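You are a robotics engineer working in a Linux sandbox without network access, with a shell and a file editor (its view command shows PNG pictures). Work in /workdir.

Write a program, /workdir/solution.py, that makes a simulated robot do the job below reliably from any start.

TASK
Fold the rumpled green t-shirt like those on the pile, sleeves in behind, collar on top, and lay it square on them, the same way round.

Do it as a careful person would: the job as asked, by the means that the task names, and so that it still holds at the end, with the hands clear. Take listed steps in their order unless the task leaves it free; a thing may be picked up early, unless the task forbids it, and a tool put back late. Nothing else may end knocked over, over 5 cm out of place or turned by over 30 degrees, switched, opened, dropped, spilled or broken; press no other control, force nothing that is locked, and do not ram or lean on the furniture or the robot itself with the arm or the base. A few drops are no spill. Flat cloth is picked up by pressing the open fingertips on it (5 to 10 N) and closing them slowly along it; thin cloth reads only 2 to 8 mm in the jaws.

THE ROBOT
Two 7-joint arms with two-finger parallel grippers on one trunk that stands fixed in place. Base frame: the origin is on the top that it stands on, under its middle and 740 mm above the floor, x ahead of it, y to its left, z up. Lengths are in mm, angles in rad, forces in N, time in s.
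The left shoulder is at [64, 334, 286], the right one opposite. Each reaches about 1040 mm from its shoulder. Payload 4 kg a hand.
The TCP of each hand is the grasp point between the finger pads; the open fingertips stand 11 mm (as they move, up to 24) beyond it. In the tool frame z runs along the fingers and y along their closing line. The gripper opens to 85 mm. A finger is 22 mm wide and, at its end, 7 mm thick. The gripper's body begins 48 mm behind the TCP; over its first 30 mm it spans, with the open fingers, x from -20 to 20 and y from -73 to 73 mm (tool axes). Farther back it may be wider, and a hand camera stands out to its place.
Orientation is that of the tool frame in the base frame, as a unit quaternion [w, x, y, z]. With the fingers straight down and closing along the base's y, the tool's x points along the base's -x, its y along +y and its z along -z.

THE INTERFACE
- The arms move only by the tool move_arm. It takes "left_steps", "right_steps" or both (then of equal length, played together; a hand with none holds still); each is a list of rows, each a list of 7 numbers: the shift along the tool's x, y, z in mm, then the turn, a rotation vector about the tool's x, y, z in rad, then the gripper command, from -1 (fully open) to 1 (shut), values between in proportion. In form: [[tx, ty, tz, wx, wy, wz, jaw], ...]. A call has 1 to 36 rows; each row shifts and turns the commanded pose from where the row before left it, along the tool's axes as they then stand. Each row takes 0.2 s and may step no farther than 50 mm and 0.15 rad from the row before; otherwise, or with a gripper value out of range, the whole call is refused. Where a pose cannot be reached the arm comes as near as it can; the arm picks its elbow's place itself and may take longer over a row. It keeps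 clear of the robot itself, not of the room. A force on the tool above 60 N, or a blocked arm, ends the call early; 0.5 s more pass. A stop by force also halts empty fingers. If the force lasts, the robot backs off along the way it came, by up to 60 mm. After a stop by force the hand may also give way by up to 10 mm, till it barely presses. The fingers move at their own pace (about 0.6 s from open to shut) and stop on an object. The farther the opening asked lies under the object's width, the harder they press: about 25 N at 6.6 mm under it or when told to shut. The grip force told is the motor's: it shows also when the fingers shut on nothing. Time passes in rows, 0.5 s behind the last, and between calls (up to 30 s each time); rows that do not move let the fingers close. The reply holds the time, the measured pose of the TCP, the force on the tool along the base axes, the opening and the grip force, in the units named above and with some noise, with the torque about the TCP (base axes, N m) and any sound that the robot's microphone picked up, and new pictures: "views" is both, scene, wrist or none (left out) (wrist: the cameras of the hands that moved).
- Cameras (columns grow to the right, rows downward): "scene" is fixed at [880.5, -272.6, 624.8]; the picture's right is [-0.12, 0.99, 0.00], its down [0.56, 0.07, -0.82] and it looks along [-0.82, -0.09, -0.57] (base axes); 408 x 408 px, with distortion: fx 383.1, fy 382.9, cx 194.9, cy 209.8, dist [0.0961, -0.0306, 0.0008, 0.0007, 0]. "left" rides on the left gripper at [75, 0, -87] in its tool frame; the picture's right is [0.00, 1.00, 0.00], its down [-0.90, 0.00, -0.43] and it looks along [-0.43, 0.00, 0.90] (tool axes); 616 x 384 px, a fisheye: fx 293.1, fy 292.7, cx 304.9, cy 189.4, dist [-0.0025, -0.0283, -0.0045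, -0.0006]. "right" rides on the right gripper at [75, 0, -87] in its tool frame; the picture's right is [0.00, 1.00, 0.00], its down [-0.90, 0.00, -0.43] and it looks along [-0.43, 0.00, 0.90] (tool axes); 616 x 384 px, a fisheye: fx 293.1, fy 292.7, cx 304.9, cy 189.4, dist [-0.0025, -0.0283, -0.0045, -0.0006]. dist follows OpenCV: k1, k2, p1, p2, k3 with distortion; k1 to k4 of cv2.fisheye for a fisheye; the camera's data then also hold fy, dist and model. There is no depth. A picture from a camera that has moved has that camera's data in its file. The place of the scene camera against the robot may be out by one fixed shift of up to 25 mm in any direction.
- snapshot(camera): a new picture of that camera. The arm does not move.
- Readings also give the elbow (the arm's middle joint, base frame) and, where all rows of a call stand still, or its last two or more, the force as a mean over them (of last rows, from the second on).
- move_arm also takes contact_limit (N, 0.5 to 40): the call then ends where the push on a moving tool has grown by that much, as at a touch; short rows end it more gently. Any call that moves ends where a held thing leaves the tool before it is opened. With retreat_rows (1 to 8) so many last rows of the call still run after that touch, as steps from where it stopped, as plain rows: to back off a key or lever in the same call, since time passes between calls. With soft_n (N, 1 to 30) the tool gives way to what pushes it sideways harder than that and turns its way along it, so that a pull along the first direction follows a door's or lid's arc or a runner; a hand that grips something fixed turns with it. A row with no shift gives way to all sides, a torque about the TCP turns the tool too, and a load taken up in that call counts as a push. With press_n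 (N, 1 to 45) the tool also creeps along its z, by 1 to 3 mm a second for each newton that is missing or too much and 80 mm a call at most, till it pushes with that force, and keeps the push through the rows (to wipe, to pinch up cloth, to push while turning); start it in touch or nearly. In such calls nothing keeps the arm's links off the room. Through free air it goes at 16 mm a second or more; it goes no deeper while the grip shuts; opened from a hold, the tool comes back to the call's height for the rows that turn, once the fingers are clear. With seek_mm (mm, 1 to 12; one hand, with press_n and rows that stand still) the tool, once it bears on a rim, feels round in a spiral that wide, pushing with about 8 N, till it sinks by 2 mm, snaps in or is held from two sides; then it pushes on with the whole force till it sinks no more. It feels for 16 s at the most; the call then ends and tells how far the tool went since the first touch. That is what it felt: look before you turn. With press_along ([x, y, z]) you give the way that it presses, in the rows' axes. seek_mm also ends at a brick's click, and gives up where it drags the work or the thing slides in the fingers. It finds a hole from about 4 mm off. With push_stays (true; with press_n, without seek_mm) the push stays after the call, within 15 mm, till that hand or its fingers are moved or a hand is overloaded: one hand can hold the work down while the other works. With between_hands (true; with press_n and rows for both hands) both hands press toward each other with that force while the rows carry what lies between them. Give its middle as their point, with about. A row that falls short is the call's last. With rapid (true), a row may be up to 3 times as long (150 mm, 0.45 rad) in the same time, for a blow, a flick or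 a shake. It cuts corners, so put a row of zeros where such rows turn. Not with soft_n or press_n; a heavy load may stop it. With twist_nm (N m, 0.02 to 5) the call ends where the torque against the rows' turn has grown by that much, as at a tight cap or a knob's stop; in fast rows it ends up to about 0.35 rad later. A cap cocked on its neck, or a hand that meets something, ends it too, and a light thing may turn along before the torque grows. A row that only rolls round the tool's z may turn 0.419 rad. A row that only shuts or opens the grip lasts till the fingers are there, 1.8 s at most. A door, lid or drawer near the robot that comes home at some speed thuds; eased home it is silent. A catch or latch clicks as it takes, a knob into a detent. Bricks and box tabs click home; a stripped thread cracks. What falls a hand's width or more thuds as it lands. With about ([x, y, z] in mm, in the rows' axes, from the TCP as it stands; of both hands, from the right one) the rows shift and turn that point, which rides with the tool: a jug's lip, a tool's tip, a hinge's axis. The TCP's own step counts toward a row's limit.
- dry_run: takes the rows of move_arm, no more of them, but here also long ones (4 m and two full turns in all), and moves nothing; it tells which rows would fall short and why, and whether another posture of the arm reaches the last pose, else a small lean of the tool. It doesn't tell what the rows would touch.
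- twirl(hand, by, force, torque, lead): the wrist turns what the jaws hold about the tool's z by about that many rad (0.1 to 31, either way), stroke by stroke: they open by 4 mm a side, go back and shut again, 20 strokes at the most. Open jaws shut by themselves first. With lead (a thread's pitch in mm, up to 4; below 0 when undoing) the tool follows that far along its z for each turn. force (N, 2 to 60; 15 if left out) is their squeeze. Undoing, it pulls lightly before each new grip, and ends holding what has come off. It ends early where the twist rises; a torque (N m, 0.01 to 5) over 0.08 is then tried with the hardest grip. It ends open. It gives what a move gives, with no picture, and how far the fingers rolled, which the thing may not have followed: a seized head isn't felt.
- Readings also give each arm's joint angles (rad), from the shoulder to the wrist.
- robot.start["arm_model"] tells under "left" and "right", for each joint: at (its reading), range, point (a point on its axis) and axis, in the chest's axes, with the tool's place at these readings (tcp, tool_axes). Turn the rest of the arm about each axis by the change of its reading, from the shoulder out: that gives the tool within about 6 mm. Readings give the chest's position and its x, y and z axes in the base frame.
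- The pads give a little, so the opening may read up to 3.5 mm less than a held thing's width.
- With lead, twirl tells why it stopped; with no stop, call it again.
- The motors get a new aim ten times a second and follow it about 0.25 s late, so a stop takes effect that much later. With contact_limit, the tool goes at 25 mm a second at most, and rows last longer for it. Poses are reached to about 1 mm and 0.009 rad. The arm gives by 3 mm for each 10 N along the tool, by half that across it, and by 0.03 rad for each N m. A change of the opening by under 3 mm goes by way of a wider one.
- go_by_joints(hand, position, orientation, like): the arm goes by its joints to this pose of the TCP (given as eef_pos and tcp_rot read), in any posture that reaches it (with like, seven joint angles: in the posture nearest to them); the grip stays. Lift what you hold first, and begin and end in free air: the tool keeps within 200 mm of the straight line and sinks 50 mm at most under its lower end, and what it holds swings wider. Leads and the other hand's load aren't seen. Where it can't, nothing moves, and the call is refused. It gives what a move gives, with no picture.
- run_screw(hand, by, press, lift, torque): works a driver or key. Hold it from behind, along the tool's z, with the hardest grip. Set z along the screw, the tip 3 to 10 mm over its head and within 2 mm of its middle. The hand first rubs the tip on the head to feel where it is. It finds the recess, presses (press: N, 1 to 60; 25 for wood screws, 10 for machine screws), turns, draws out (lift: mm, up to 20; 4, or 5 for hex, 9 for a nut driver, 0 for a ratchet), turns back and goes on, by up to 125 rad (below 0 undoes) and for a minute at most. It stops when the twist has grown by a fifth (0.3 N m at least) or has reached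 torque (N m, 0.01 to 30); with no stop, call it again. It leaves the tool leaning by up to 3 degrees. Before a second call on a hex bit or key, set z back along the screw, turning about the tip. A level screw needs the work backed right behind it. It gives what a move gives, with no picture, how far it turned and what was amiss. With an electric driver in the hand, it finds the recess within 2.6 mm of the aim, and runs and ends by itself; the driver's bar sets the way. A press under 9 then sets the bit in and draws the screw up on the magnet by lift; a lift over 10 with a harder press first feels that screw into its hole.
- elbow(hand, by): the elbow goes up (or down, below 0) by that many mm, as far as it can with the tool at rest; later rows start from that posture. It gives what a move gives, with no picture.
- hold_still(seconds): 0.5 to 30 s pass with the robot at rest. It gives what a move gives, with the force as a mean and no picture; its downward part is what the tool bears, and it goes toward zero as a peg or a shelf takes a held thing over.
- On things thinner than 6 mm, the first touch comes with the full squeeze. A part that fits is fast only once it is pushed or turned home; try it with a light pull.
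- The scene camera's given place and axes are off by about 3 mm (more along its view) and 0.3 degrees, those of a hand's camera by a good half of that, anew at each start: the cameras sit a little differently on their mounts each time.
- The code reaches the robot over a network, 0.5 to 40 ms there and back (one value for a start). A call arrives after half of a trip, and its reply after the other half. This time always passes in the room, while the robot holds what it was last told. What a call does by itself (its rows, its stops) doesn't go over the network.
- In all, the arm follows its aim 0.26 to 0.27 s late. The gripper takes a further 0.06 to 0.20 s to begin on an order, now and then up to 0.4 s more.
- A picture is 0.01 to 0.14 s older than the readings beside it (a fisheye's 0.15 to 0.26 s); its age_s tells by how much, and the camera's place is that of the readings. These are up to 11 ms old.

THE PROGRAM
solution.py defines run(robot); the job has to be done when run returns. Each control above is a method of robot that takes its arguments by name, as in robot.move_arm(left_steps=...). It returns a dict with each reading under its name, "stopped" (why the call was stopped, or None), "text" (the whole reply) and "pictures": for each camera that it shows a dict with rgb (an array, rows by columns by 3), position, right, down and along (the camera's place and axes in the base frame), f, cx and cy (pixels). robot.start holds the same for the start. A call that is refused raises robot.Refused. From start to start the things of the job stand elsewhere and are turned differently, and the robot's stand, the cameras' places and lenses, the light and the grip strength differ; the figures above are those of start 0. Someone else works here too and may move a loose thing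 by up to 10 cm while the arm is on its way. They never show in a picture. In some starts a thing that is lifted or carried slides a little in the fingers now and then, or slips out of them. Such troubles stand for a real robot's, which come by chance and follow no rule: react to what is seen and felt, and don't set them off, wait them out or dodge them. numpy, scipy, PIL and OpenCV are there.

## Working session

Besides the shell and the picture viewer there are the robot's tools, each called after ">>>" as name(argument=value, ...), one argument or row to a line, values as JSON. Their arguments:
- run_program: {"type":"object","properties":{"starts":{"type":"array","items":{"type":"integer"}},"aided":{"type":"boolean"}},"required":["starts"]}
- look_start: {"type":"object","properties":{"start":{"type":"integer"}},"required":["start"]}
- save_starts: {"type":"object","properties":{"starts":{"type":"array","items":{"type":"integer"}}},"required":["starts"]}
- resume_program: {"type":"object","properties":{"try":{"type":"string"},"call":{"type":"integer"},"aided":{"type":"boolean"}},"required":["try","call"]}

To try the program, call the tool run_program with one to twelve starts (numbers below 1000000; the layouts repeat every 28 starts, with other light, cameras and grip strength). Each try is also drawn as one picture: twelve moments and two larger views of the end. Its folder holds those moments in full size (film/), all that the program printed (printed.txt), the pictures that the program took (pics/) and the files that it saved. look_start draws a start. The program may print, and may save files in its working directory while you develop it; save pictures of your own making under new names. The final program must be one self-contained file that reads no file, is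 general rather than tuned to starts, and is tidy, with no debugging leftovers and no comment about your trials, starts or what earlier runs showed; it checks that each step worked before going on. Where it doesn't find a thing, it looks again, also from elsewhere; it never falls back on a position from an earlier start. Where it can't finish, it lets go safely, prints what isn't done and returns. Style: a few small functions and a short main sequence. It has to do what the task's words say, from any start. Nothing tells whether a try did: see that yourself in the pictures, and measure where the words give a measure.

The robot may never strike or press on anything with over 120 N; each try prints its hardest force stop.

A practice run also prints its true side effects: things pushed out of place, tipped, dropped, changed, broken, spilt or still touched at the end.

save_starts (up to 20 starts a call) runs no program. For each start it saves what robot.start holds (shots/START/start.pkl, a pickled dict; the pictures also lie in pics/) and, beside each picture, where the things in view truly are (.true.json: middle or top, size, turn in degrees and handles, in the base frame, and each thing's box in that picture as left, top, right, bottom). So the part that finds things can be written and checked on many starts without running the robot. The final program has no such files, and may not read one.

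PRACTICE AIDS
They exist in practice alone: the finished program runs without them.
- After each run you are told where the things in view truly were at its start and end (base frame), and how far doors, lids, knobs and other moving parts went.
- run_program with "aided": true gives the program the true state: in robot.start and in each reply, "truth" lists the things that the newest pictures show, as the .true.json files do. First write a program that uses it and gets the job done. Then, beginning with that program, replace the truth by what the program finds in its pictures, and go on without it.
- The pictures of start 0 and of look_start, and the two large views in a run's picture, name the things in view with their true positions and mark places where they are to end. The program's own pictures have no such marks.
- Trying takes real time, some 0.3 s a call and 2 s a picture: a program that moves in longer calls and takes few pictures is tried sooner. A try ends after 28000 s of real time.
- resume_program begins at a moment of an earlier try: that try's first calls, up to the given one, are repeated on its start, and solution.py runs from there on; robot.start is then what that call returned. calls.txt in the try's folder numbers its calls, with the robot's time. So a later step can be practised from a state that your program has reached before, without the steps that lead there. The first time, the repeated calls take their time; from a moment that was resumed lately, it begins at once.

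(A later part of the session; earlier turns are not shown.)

View /tmp/m.png

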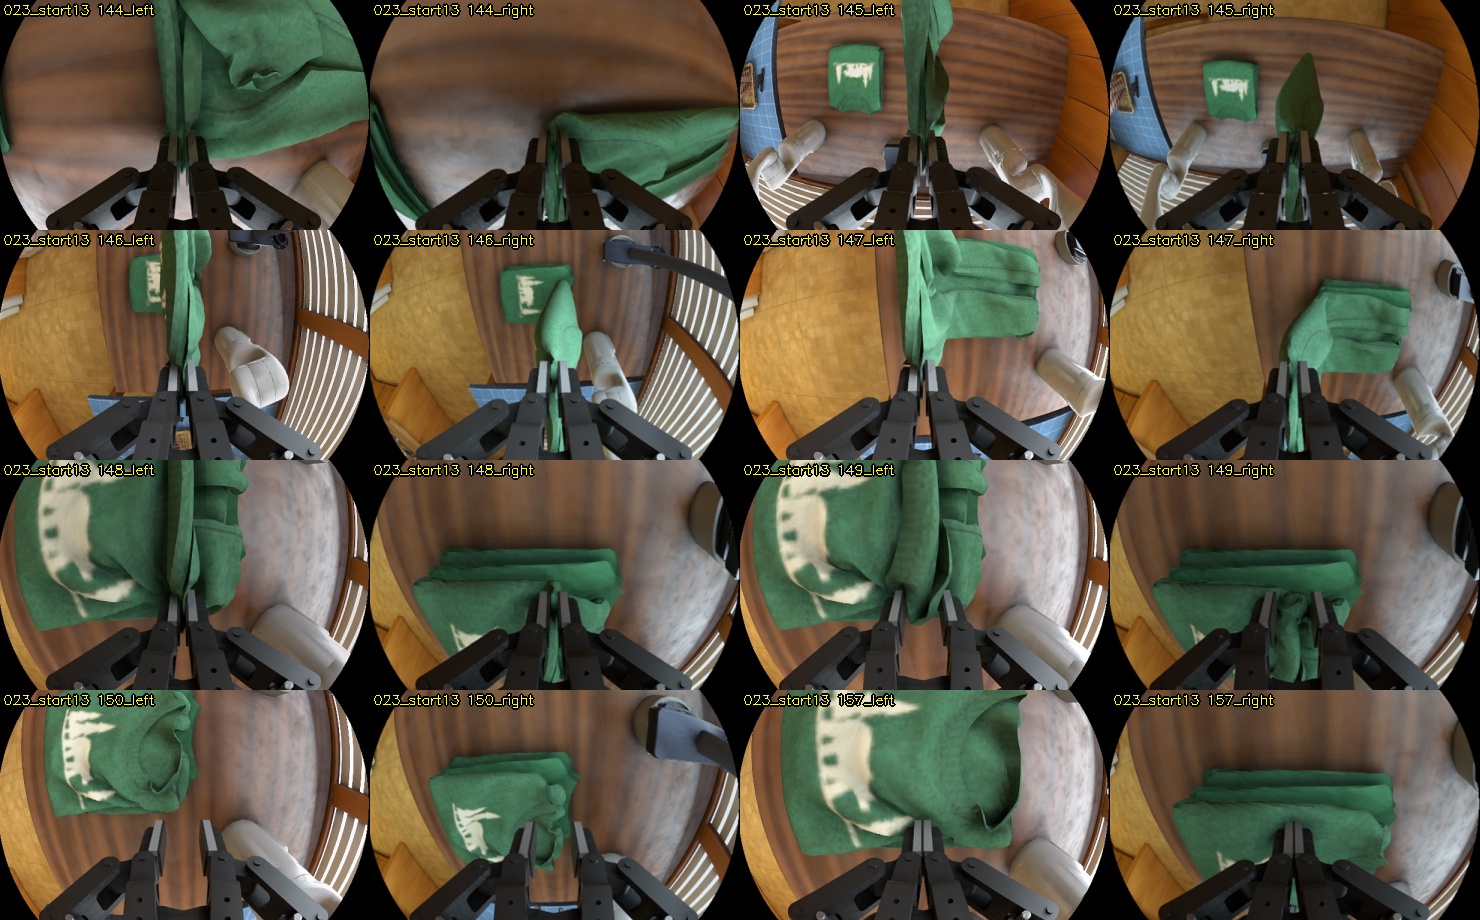

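View /tmp/m1.png

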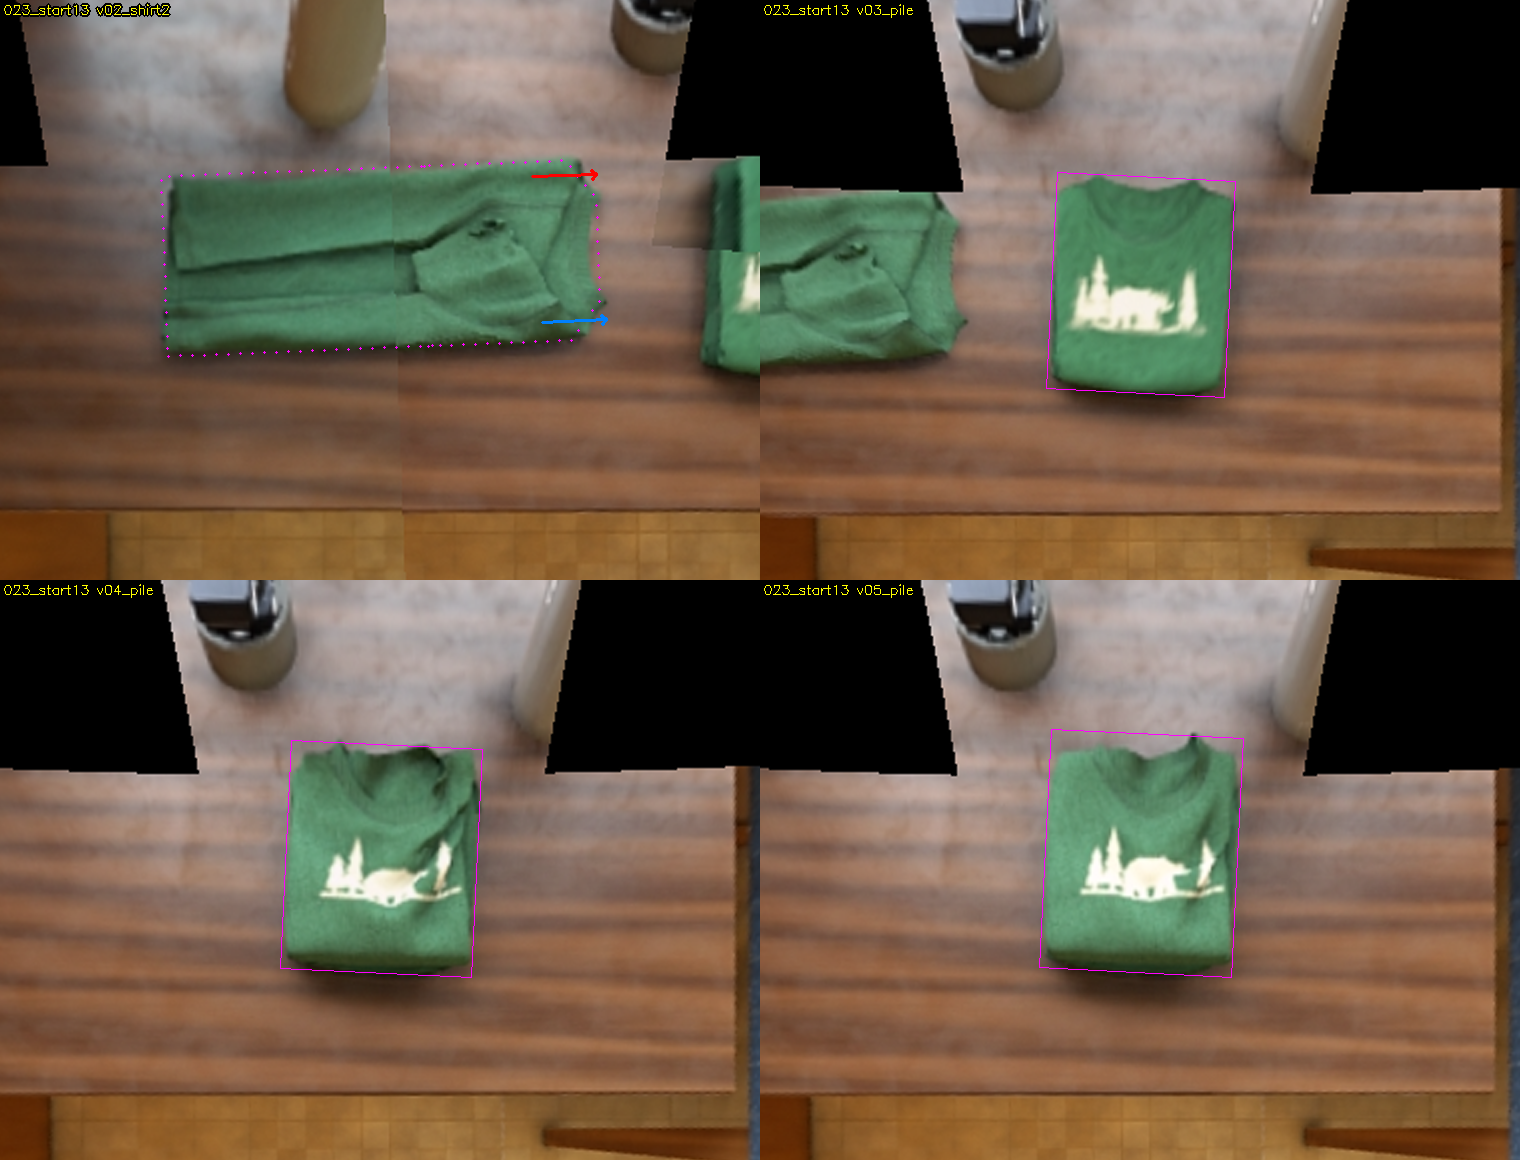

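```bash
cd /workdir && cat dev/main.py
```

```text
"""Spread a rumpled t-shirt, fold it like those on the pile and lay it on them."""
from collections import namedtuple
from itertools import permutations

import cv2
import numpy as np
from scipy import ndimage
from scipy.spatial.transform import Rotation

HANDS = ("left", "right")
SIDE = {"left": 1, "right": -1}
SHOULDER = {"left": np.array([60.0, 330.0, 286.0]), "right": np.array([60.0, -330.0, 286.0])}
UPPER_ARM, FOREARM, HAND, TIP = 421.0, 314.0, 334.0, 24.0
EASY_CAMERA = {"left": -0.7, "right": 0.5}
X, Y, Z = np.eye(3)

CELL = 2.0
CORNER = np.array([-100.0, -900.0])
GRID = CORNER + CELL * np.stack(np.mgrid[:400, :900], -1)

# The shirt's outline, measured along it from the hem and across it from its middle.
HALF_OUTLINE = np.array([(0, 160), (268, 154), (260, 190), (338, 240), (378, 192), (404, 138), (434, 51)], float)
SHIRT_LENGTH, PRINT_PLACE = 434.0, (305.0, 0.0)
PILE_HEIGHT = 42.0
APART = 0.13

# The fingers close along `way`. With a tilt the inner finger stays on `point` and the outer one sweeps the edge in.
Grip = namedtuple("Grip", "point way opening tilt")
Packet = namedtuple("Packet", "middle toward_collar patch")


class Trouble(Exception):
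    """A step did not work; the hands let go and the shirt is looked at anew."""


# Geometry

def unit(v):
    return np.asarray(v, float) / max(np.linalg.norm(v), 1e-9)


def at(xy, z):
    return np.array([xy[0], xy[1], z], float)


def turn(axis, angle):
    return Rotation.from_rotvec(unit(axis) * angle).as_matrix()


def heading(angle):
    return np.array([np.cos(angle), np.sin(angle)])


def angle_of(v):
    return np.arctan2(v[1], v[0])


def wrap(angle):
    return (angle + np.pi) % (2 * np.pi) - np.pi


def down(camera=0.0):
    """Fingers straight down, with the hand camera standing out toward this heading."""
    return turn(Z, camera) @ np.diag([1.0, -1.0, -1.0])


def leaned(rot, toward, angle):
    """The orientation with the hand's body leaned over in a level direction."""
    return turn(np.cross(Z, at(toward, 0)), angle) @ rot


def posture(hand, pos, rot):
    """The joint angles for this pose with the elbow straight over the line from shoulder to wrist."""
    v = pos - HAND * rot[:, 2] - SHOULDER[hand]
    bend = np.arccos(np.clip((v @ v - UPPER_ARM ** 2 - FOREARM ** 2) / (2 * UPPER_ARM * FOREARM), -1, 1))
    pitch = np.arctan2(np.hypot(*v[:2]), v[2]) - np.arctan2(FOREARM * np.sin(bend), UPPER_ARM + FOREARM * np.cos(bend))
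    wrist = (turn(Z, angle_of(v)) @ turn(Y, pitch + bend)).T @ rot @ turn(Z, np.pi)
    roll, flex, spin = Rotation.from_matrix(wrist).as_euler("ZYZ")
    if abs(roll) > np.pi / 2:
        roll, flex, spin = wrap(roll + np.pi), -flex, wrap(spin + np.pi)
    return np.array([-SIDE[hand] * angle_of(v), pitch, 0, bend, SIDE[hand] * roll, flex, SIDE[hand] * spin])


def is_easy(hand, pos, rot):
    """Whether elbow and wrist stay within their range at this pose, and the arm clear of the mast."""
    joints = posture(hand, pos, rot)
    arm = np.linspace(SHOULDER[hand], pos - HAND * rot[:, 2], 12)
    return 0.4 < joints[3] < 2.45 and abs(joints[5]) < 1.9 and np.hypot(arm[:, 0], arm[:, 1]).min() > 105


def reachable(hand, pos, rot):
    """The orientation, leaned as little as the arm needs: back for far places, outward for near ones."""
    options = (leaned(rot, way, angle) for angle in np.arange(0, 1.3, 0.02) for way in (SHOULDER[hand] - pos, X))
    return next((r for r in options if is_easy(hand, pos, r)), rot)


# Moving

class Arms:
    """Straight-line moves of one or both hands; a position is that of the shut fingers' tips."""

    def __init__(self, robot):
        self.robot = robot
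        self.state = robot.start
        self.opening = {h: 85.0 for h in HANDS}
        self.wish = {h: self.rot(h) for h in HANDS}

    def pos(self, hand):
        return np.array(self.state[hand + "_eef_pos"], float) + TIP * self.rot(hand)[:, 2]

    def rot(self, hand):
        return Rotation.from_quat(np.roll(self.state[hand + "_tcp_rot"], -1)).as_matrix()

    def width(self, hand):
        return self.state[hand + "_gripper_width"]

    def holding(self):
        return [h for h in HANDS if self.opening[h] == 0 and self.width(h) > 0.8]

    def pose_for(self, hand, pos):
        """The pose here that is nearest to the wished orientation, without winding the last joint to its end."""
        rot, now = reachable(hand, pos, self.wish[hand]), self.state[hand + "_joint angles"][6]
        spin = now + wrap(posture(hand, pos, rot)[6] - now)
        return pos, rot @ turn(Z, SIDE[hand] * (np.clip(spin, -2.85, 2.85) - spin))

    def rows(self, legs, hold):
        """The rows for these legs. Each maps hands to (position, orientation, opening); None stays as it is."""
        hands = [h for h in HANDS if any(h in leg for leg in legs)]
        now = {h: (self.pos(h), self.rot(h), self.opening[h]) for h in hands}
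        rows = {h: [] for h in hands}
        for leg in legs:
            goal, count = dict(now), leg.get("rows", 1)
            for h in set(leg) & set(HANDS):
                pos, rot, opening = (*leg[h], None, None)[:3]
                self.wish[h] = self.wish[h] if rot is None else rot
                self.opening[h] = self.opening[h] if opening is None else opening
                pose = now[h][:2] if pos is None else self.pose_for(h, np.array(pos, float))
                goal[h] = (*pose, self.opening[h])
                count = max(count, np.linalg.norm(pose[0] - now[h][0]) / leg.get("step", 46),
                            Rotation.from_matrix(now[h][1].T @ pose[1]).magnitude() / 0.148)
            count = int(np.ceil(count))
            for h in hands:
                (p, r, w), (q, s, v) = now[h], goal[h]
                spin = Rotation.from_matrix(r.T @ s).as_rotvec() / count
                swing = TIP * (Z - Rotation.from_rotvec(spin).apply(Z))
                for i in range(count):
                    shift = (r @ Rotation.from_rotvec(spin * i).as_matrix()).T @ (q - p) / count + swing
                    rows[h].append([*shift, *spin, 1 - 2 * (w + (v - w) * (i + 1) / count) / 85])
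            now = goal
        return {h: np.array(rows[h] + [[0] * 6 + rows[h][-1][6:]] * hold) for h in hands}

    def go(self, *legs, hold=0, **options):
        """Plays the legs; a stop that was not asked for is trouble."""
        rows = self.rows(legs, hold)
        for i in range(0, max(map(len, rows.values())), 36):
            self.state = self.robot.move_arm(**{h + "_steps": r[i:i + 36].tolist() for h, r in rows.items()}, **options)
            if "contact_limit" in options:
                break
            if self.state["stopped"] or "out of reach" in self.state["text"]:
                raise Trouble(self.state["stopped"] or "a place was out of reach")

    def carry(self, *legs, **options):
        """Like go, and checks that the cloth is still in the fingers."""
        self.go(*legs, **options)
        if len(self.holding()) < sum(self.opening[h] == 0 for h in HANDS):
            raise Trouble("the cloth slipped out of the fingers")

    def travel(self, poses):
        """Takes the empty hands through free air to these (position, orientation), by their joints."""
        def room(order):
            first, second = order[0], order[-1]
            return min(np.linalg.norm(np.linspace(self.pos(a), poses[a][0], 20)[:, :2] - b[:2], axis=1).min()
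                       for a, b in ((first, self.pos(second)), (second, poses[first][0])))

        for order in sorted(permutations(poses), key=room, reverse=True):
            try:
                for hand in order:
                    pos, self.wish[hand] = np.array(poses[hand][0], float), poses[hand][1]
                    rot = reachable(hand, pos, self.wish[hand])
                    self.state = self.robot.go_by_joints(
                        hand=hand, position=(pos - TIP * rot[:, 2]).tolist(), like=posture(hand, pos, rot).tolist(),
                        orientation=np.roll(Rotation.from_matrix(rot).as_quat(), 1).tolist())
                    if self.state["stopped"]:
                        raise Trouble(self.state["stopped"])
                return
            except self.robot.Refused:
                continue
        raise Trouble("the arms are in each other's way")


def pinch(arms, grips, apart=0.0):
    """Presses the open fingers on the cloth and closes them slowly; `apart` leans the hands away from each other."""
    middle = np.mean([grip.point for grip in grips.values()], axis=0)
    start, above = {}, {}
    for h, (point, way, opening, tilt) in grips.items():
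        camera = EASY_CAMERA[h] + wrap(2 * (angle_of(way) + np.pi / 2 - EASY_CAMERA[h])) / 2
        start[h] = point + way * (opening / 2 if tilt else 0)
        above[h] = (at(start[h], 110), leaned(leaned(down(camera), way, tilt), point - middle, apart))
    arms.travel(above)
    arms.go({h: (at(start[h], 50), None, g.opening) for h, g in grips.items()},
            {h: (at(start[h], 5 + g.tilt * g.opening / 2 + 11 * apart),) for h, g in grips.items()})
    shut = {h: (arms.pos(h) + at(g.point - start[h], -g.tilt * g.opening / 4), None, 0) for h, g in grips.items()}
    arms.go({**{h: (None,) for h in grips}, "rows": 4}, {**shut, "rows": 8}, hold=1, press_n=7)
    if len(arms.holding()) < len(grips):
        raise Trouble("the fingers shut on nothing")


def release(arms, wipe):
    """Opens the fingers, strokes the held end down and lifts the hands."""
    hands = [h for h in HANDS if arms.opening[h] == 0]
    arms.go({h: (None, None, 26) for h in hands}, hold=1)
    arms.go({h: (arms.pos(h) + at(wipe, 6),) for h in hands}, {h: (arms.pos(h) + at(wipe, 90),) for h in hands})


# Seeing

def pixels(picture, points):
    """Where points of the base frame lie in a hand camera's picture, and whether they can be seen."""
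    d = points - picture["position"]
    x, y, z = d @ picture["right"], d @ picture["down"], d @ picture["along"]
    r = np.hypot(x, y) + 1e-9
    theta = np.arctan2(r, z)
    scale = theta * np.polyval([*picture["dist"][3::-1], 1], theta ** 2) / r
    x, y = x * scale, y * scale
    u, v = picture["f"] * x + picture["cx"], picture["fy"] * y + picture["cy"]
    rows, cols = picture["rgb"].shape[:2]
    fingers = ((y > 0.09) & (np.abs(x) > 0.29)) | (y > 0.53)
    seen = (theta < 1.0) & (u > 1) & (u < cols - 2) & (v > 1) & (v < rows - 2) & ~fingers
    return u.astype(np.float32), v.astype(np.float32), seen


class View:
    """The plane at height z seen from above, each cell taken from the nearest camera that shows it."""

    def __init__(self, pictures, z=5.0):
        points = np.dstack([GRID, np.full(GRID.shape[:2], z)])
        self.rgb = np.zeros(points.shape, np.uint8)
        nearest = np.full(points.shape[:2], np.inf)
        for picture in pictures:
            u, v, seen = pixels(picture, points)
            distance = np.linalg.norm(points - picture["position"], axis=-1)
            take = seen & (distance < nearest)
            self.rgb[take] = cv2.remap(np.ascontiguousarray(picture["rgb"]), u, v, cv2.INTER_LINEAR)[take]
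            nearest[take] = distance[take]
        self.seen = np.isfinite(nearest)
        r, g, b = np.moveaxis(np.log(cv2.GaussianBlur(self.rgb, (0, 0), 0.7) + 6.0), -1, 0)
        self.yellow = 2 * g - r - b
        green = ndimage.binary_opening((g - r > 0.1) & (g - b > 0.03) & self.seen)
        if not green.any():
            raise Trouble("no green cloth is in view")
        self.pale = ndimage.binary_opening((np.minimum(r, b) > np.median(g[green]) - 0.05) & (g - r > -0.12) & ~green)
        self.cloth = ndimage.binary_fill_holes(ndimage.binary_closing(green, iterations=2))

    def patches(self, without=False):
        """The pieces of green cloth, largest first."""
        labels, count = ndimage.label(self.cloth & ~np.asarray(without))
        found = [labels == i for i in range(1, count + 1) if area(labels == i) > 8000]
        return sorted(found, key=area, reverse=True)


def area(patch):
    return np.count_nonzero(patch) * CELL ** 2


def sample(image, points):
    cells = np.clip(np.rint((points - CORNER) / CELL).astype(int), 0, np.array(image.shape[:2]) - 1)
    return image[cells[..., 0], cells[..., 1]]


def depth_in(patch):
    """How far each cell lies inside the patch's rim; below zero outside."""
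    return CELL * (ndimage.distance_transform_edt(patch) - ndimage.distance_transform_edt(~patch))


def resampled(polygon, step):
    closed = np.vstack([polygon, polygon[:1]])
    run_ = np.r_[0, np.cumsum(np.linalg.norm(np.diff(closed, axis=0), axis=1))]
    return np.stack([np.interp(np.arange(0, run_[-1], step), run_, closed[:, i]) for i in (0, 1)], -1)


def rim(patch):
    """Evenly spaced points around a patch."""
    contour = max(cv2.findContours(patch.astype(np.uint8), cv2.RETR_EXTERNAL, cv2.CHAIN_APPROX_NONE)[0], key=len)
    return resampled(ndimage.gaussian_filter1d(CORNER + CELL * contour[:, 0, ::-1], 1.0, axis=0, mode="wrap"), 2.0)


def first_rise(profile, places):
    """The place at which the table's colour first gives way to a yellower one."""
    known = np.isfinite(profile)
    profile, places = ndimage.median_filter(profile[known], 5), places[known]
    rise = np.array([profile[i + 2:i + 12].min() - np.median(profile[i - 12:i - 2]) for i in range(12, len(profile) - 12)])
    if not len(rise) or rise.max() < 0.1:
        raise Trouble("the table's edges are not in view")
    first = np.argmax(rise > max(0.1, 0.5 * rise.max()))
    return places[12 + first + int(np.argmax(np.gradient(profile)[12 + first:24 + first]))]


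def table_edges(view):
    """The x of the table's front edge and the y of the wall at its right end."""
    bare = np.ma.array(view.yellow, mask=~view.seen | ndimage.binary_dilation(view.cloth, iterations=8))
    x, y = GRID[:, 0, 0], GRID[0, :, 1]
    front = first_rise(np.ma.median(bare[x > 250][:, np.abs(y - 50) < 300], axis=1).filled(np.nan), x[x > 250])
    rows = bare[(x > 180) & (x < front - 10)][:, y < -250]
    return front, first_rise(np.ma.median(rows, axis=0).filled(np.nan)[::-1], y[y < -250][::-1])


def print_on(view, patch):
    """The cells of the pale print that lie within a patch's hull."""
    hull = np.zeros(patch.shape, np.uint8)
    cv2.fillConvexPoly(hull, cv2.convexHull(np.argwhere(patch)[:, ::-1].astype(np.int32)), 1)
    return view.pale & ndimage.binary_erosion(hull, iterations=8)


def find_packet(view):
    """The folded shirt in view that lies print up."""
    patch = max(view.patches(), key=lambda p: area(print_on(view, p)) * (area(p) < 70000), default=None)
    if patch is None or area(print_on(view, patch)) < 400:
        raise Trouble("the pile is not in view")
    middle, size, degrees = cv2.minAreaRect(GRID[patch].astype(np.float32))
    along = heading(np.radians(degrees) + (np.pi / 2 if size[0] < size[1] else 0))
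    if (GRID[print_on(view, patch)].mean(0) - middle) @ along > 0:
        along = -along
    return Packet(np.array(middle), along, patch)


def outline(folds):
    """The outline of the shirt with none, the near one or both of its sides folded in."""
    points = np.vstack([HALF_OUTLINE, HALF_OUTLINE[::-1] * (1, -1)])
    points[:, 1] = np.clip(points[:, 1], -90 if folds > 0 else -999, 90 if folds > 1 else 999)
    return resampled(points, 12.0)


def axes(angle):
    """The directions along and across a shirt; across is away from the robot when the collar is to its left."""
    return np.array([heading(angle), heading(angle - np.pi / 2)])


class Shirt:
    """The shirt as it lies: its patch, and the pose in which its outline best follows the patch's rim."""

    def __init__(self, view, patch, folds):
        self.patch, self.rim, self.depth = patch, rim(patch), depth_in(patch)
        self.print = GRID[view.pale & patch & (self.depth > 12)]
        self.face_up = len(self.print) * CELL ** 2 > 800
        self.misses = np.minimum(np.abs(self.depth), 20) + 0.1 * np.clip(self.depth, 0, 100)
        self.outline = outline(folds)
        angles = np.pi / 2 + np.arange(-0.6, 0.61, 0.1) if folds else np.arange(0, 6.28, 0.1)
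        coarse = sorted((self.fit(GRID[patch].mean(0), a, 96, 8) for a in angles), key=lambda c: c[0])[:6]
        fine = (self.fit(p, a + d, 10, 2) for _, a, p in coarse for d in np.arange(-0.06, 0.07, 0.015))
        self.miss, self.angle, centre = min(fine, key=lambda c: c[0])
        self.along, self.across = axes(self.angle)
        self.origin = centre - self.outline.mean(0) @ axes(self.angle)
        v, u = self.outline.T
        misses = np.minimum(np.abs(sample(self.depth, self.origin + self.outline @ axes(self.angle))), 40)
        self.side_miss, self.hem_miss = misses[(u > 30) & (v > 30)].mean(), misses[(v < 5) & (u > -90)].mean()

    def fit(self, centre, angle, reach, step):
        middle = self.outline.mean(0)
        shifts = centre + np.stack(np.mgrid[-reach:reach + 1:step, -reach:reach + 1:step], -1).reshape(-1, 2)
        costs = sample(self.misses, shifts[:, None] + (self.outline - middle) @ axes(angle)).mean(1)
        if self.face_up:
            off = np.linalg.norm(shifts + (PRINT_PLACE - middle) @ axes(angle) - self.print.mean(0), axis=1)
            costs += 0.05 * np.clip(off - 35, 0, 200)
        return costs.min(), angle, shifts[costs.argmin()]

    def place(self, v, u):
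        return self.origin + v * self.along + u * self.across

    def local(self, points):
        return (points - self.origin) @ axes(self.angle).T

    def ends(self, u):
        """Where the cloth begins and ends along the line at this distance from its middle."""
        return self.span(1, u)

    def sides(self, v):
        """Where the cloth begins and ends across the line at this distance from its hem."""
        return self.span(0, v)

    def span(self, axis, value):
        points = self.local(GRID[self.patch])
        found = points[np.abs(points[:, axis] - value) < 6, 1 - axis]
        if not len(found):
            raise Trouble("the shirt does not lie as its outline says")
        return found.min(), found.max()

    def nearest(self, point, depth, front):
        """The nearest place that is this deep in the cloth and on the table."""
        points = GRID[(self.depth >= depth) & (GRID[..., 0] < front - 34)]
        return points[np.argmin(np.linalg.norm(points - point, axis=1))]

    def corner(self, tip, depth=34):
        """A grip on a corner or lobe of the rim."""
        near = GRID[self.patch & (np.linalg.norm(GRID - tip, axis=-1) < 60)]
        way = unit(tip - near.mean(0))
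        return Grip(tip - depth * way, way, depth + 10, 0.1)


class Table:
    """The table's edges, the pile, and the y of the middle of the free place where the shirt is worked."""

    def __init__(self, pictures):
        self.front, self.wall = table_edges(View(pictures))
        self.pile = find_packet(View(pictures, PILE_HEIGHT))
        self.taken = ndimage.binary_dilation(self.pile.patch, iterations=12)
        self.end = min(GRID[self.pile.patch][:, 1].min() - 80, 230.0)
        self.y = max(min(-60.0, self.end - 220), self.wall + 340)
        self.near = max(self.front - 350, 75.0)


def look(arms, left, right):
    """Pictures from both hands, held high over these two y."""
    rot = leaned(down(), X, 0.12)
    arms.travel({"left": ((440, left, 400), rot), "right": ((440, right, 400), rot)})
    arms.go({h: (None, None, 85) for h in HANDS}, hold=1, views="wrist")
    return [arms.state["pictures"][h] for h in HANDS]


def survey(arms):
    """Brings the hands away from the table's ends, unwinding the wrists, and looks over the whole table."""
    arms.go({h: ((420, 200 * SIDE[h], 380), arms.rot(h) @ turn(Z, -0.7 * SIDE[h] * arms.state[h + "_joint angles"][6]))
             for h in HANDS})
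    return Table(look(arms, 300, -150))


def find_shirt(arms, table, folds):
    view = View(look(arms, table.y + 150, table.y - 150))
    patches = view.patches(without=table.taken)
    if not patches:
        raise Trouble("the shirt is not in view")
    return Shirt(view, patches[0], folds)


# Spreading

def drag_out(arms, table, shirt):
    """Lifts the heap by its most outstanding tip and draws it out along the table."""
    points = shirt.rim[shirt.rim[:, 0] < table.front - 25]
    arm = points - GRID[shirt.patch].mean(0)
    grip = shirt.corner(points[np.argmax(np.linalg.norm(arm, axis=1) + 0.2 * arm[:, 1])])
    arms.travel({"left": ((440, table.end + 280, 400), down())})
    pinch(arms, {"right": grip})
    arms.carry({"right": (at(grip.point + (30, 0), 150),)},
               {"right": ((table.front - 80, max(table.end - 550, table.wall + 140), 500), down())})
    arms.carry({"right": ((table.front - 180, table.end, 14),)})
    release(arms, (0, 20))


def lay_inward(arms, table, left_x, right_x, y):
    """Lifts the shirt between both hands, draws its top edge taut and lays it in over the table's edge."""
    span = np.linalg.norm(arms.pos("left") - arms.pos("right")) - 10

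    def both(x, z, skew=0):
        return {h: ((x + s * skew / 2, y + s * span / 2, z),) for h, s in zip(HANDS, (1, -1))}

    arms.carry({h: (arms.pos(h) + (10, -4 * SIDE[h], 100),) for h in HANDS}, both(table.front - 30, 380))
    span += 200
    arms.carry({**both(table.front - 30, 380), "step": 3}, contact_limit=2)
    span = np.linalg.norm(arms.pos("left") - arms.pos("right")) - 4
    x, skew = (left_x + right_x) / 2, left_x - right_x
    span = np.sqrt(span ** 2 - skew ** 2)
    arms.carry(both(table.front + 35, 370, skew), both(table.front + 35, 200, skew),
               both(table.front - 130, 75, skew), both(x, 12, skew))


def open_out(arms, table, shirt):
    """Spreads the drawn-out shirt between its two ends, which are a sleeve and the opposite corner of the hem."""
    points = shirt.rim[shirt.rim[:, 0] < table.front - 15]
    tip = points[np.argmax(points[:, 1])]
    corner = points[np.argmax(np.linalg.norm(points - tip, axis=1))]
    pinch(arms, {"left": shirt.corner(tip, 38), "right": shirt.corner(corner, 38)})
    lay_inward(arms, table, table.near + 10, table.near + 55, table.y)
    release(arms, (-15, 0))


def turn_over(arms, table, shirt):
    """Takes the far side by shoulder and hem and lays the shirt down again, flatter and on its other face."""
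    points = shirt.rim[(shirt.rim[:, 0] < table.front - 15) & (shirt.local(shirt.rim)[:, 0] < 130)]
    corner = points[np.argmax(points @ (shirt.across - shirt.along))]
    shoulder = shirt.nearest(shirt.place(385, 140), 16, table.front)
    pinch(arms, {"left": Grip(shoulder, shirt.across, 46, 0), "right": shirt.corner(corner, 36)})
    lay_inward(arms, table, table.near + 15, table.near, table.y)
    release(arms, (-25, 0))


# Folding

def fold_near_side(arms, table, shirt):
    """Lifts the face-up shirt on its far fold line, so that this side falls behind, and lays it face down."""
    u = shirt.sides(40)[1] - 68
    grips = {"left": Grip(shirt.place(shirt.ends(90)[1] - 15, 90), shirt.across, 44, 0),
             "right": Grip(shirt.place(shirt.ends(u)[0] + 34, u), -shirt.along, 44, 0.1)}
    pinch(arms, grips)
    lay_inward(arms, table, table.near + 38, table.near + 48, max(min(table.y, -160), table.wall + 290))
    release(arms, (-25, 0))


def fold_far_side(arms, table, shirt):
    """Lays the far side and its sleeve over the face-down shirt."""
    places = np.arange(40, 380, 20.0)
    near = np.polyfit(places, [shirt.sides(v)[0] for v in places], 1)
    hinge = shirt.place(0, np.polyval(near, 0) + 174)
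    outward = axes(angle_of(shirt.place(420, np.polyval(near, 420) + 192) - hinge))[1]
    u = shirt.sides(40)[1]
    hem = shirt.place(shirt.ends(u - 20)[0] + 16, u - 28)
    points = shirt.local(shirt.rim)
    tip = shirt.corner(shirt.place(*points[np.argmax(points[:, 1] + 0.3 * points[:, 0])]))
    sleeve = tip.point - tip.way * max(0, tip.point[0] + tip.opening * tip.way[0] + 4 - table.front) / tip.way[0]
    pinch(arms, {"left": Grip(sleeve, shirt.across, 42, 0.08), "right": Grip(hem, shirt.across, 36, 0.1)})
    held, rots = {"left": sleeve, "right": hem}, dict(arms.wish)
    radius = {h: (held[h] - hinge) @ outward for h in HANDS}
    arms.carry(*({"step": 30, **{h: (at(held[h] - outward * radius[h] * (1 - np.cos(a)), 12 + 0.8 * radius[h] * np.sin(a)),
                                     leaned(rots[h], -outward, 0.08 * a)) for h in HANDS}}
                 for a in np.linspace(0.6, np.pi, 6)))
    release(arms, -35 * outward)


def find_pile(arms, table):
    y = table.pile.middle[1]
    return find_packet(View(look(arms, y, min(y - 300, 0))[:1], PILE_HEIGHT))


def abreast(middle, angle, z, span, lean):
    """Both hands side by side across the heading, leaned toward it and a little apart."""
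    along, across = axes(angle)
    rot = leaned(down(angle - np.pi / 2), along, lean)
    return {h: (at(middle + s * across * span / 2, z), leaned(rot, s * across, APART)) for h, s in zip(HANDS, (-1, 1))}


def over(pile, s, z, span, lean=0.0):
    """Both hands abreast over the pile, `s` from its middle away from the collar and `z` above it."""
    return abreast(pile.middle - s * pile.toward_collar, angle_of(-pile.toward_collar), PILE_HEIGHT + z, span, lean)


def drape(arms, pile, middle, angle, span):
    """Lifts the strip by its shoulders, lays its hem half on the pile and the collar half back over it."""
    out = angle_of(-pile.toward_collar)
    begin, end = middle + (100, 45), pile.middle + 30 * heading(out)
    arms.carry({**abreast(middle + (10, -10), angle, 80, span, 0.1), "step": 20}, abreast(begin, angle, 425, span, 0))
    arms.carry(*({**abreast(begin + f * (end - begin), angle + f * (out - angle), 440, span, 0), "step": 30}
                 for f in np.linspace(0.25, 1, 4)), {**over(pile, -62, 394, span), "step": 20}, hold=3)
    arms.carry(*({**over(pile, s, z, span), "step": 30} for s, z in ((-45, 368), (140, 190))))
    arms.carry(*({**over(pile, s, z, span), "step": 30} for s, z in ((80, 150), (0, 85), (-45, 24))))


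def smooth_collar(arms, pile, span):
    """Holds the shirt down behind each shoulder with one finger, while the other strokes the shoulder flat."""
    arms.go({h: (pos, rot, 0) for h, (pos, rot) in over(pile, -15, 70, span, -0.05).items()}, over(pile, -15, 22, span, -0.05))
    spread = {h: (arms.pos(h) + at(41 * pile.toward_collar, -11), None, 82) for h in HANDS}
    arms.go({**{h: (None,) for h in HANDS}, "rows": 5}, {**spread, "rows": 10}, press_n=4)
    arms.go({h: (arms.pos(h) + 90 * Z,) for h in HANDS})


def lay_on_pile(arms, table, shirt):
    """Takes the folded strip by both shoulders and lays it, folded in half, on the pile."""
    pile = find_pile(arms, table)
    u, span = np.mean(shirt.sides(380)), 146
    spots = {h: shirt.place(shirt.ends(u + s * span / 2)[1] - 52, u + s * span / 2) for h, s in zip(HANDS, (-1, 1))}
    pinch(arms, {h: Grip(spots[h], shirt.along, 64, 0.14) for h in HANDS}, APART)
    drape(arms, pile, np.mean(list(spots.values()), axis=0), shirt.angle, span - 3)
    release(arms, 40 * pile.toward_collar)
    smooth_collar(arms, pile, span - 10)


def let_go(arms):
    """Lowers what is still held to the table, opens the hands and raises them."""
    if arms.holding():
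        back = min(0, 330 - np.mean([arms.pos(h)[0] for h in HANDS if arms.opening[h] == 0]))
        arms.go({h: (at(arms.pos(h) + back * X, 40),) for h in HANDS if arms.opening[h] == 0})
    arms.go({h: (None, None, 40) for h in HANDS}, hold=1)
    arms.go({h: (at(arms.pos(h), max(arms.pos(h)[2], 130)),) for h in HANDS})


def next_step(shirt, last):
    """The step that suits the shirt as it lies."""
    if last is fold_far_side and shirt.miss < 9:
        return lay_on_pile
    if last is fold_near_side and shirt.miss < 11:
        return fold_far_side
    if last is drag_out:
        return open_out
    if shirt.side_miss < 12 and area(shirt.patch) > 65000 and shirt.along[1] > 0.2:
        flat = shirt.side_miss < 9 and shirt.hem_miss < 9 and area(shirt.patch) > 115000
        return fold_near_side if shirt.face_up and flat else turn_over
    return drag_out


def run(robot):
    arms = Arms(robot)
    table = survey(arms)
    last = None
    for _ in range(9):
        try:
            shirt = find_shirt(arms, table, {fold_near_side: 1, fold_far_side: 2}.get(last, 0))
            step = next_step(shirt, last)
            step(arms, table, shirt)
            last = step
            if step is lay_on_pile:
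                find_pile(arms, table)
                return
        except Trouble as trouble:
            print("Starting the step again:", trouble)
            let_go(arms)
```

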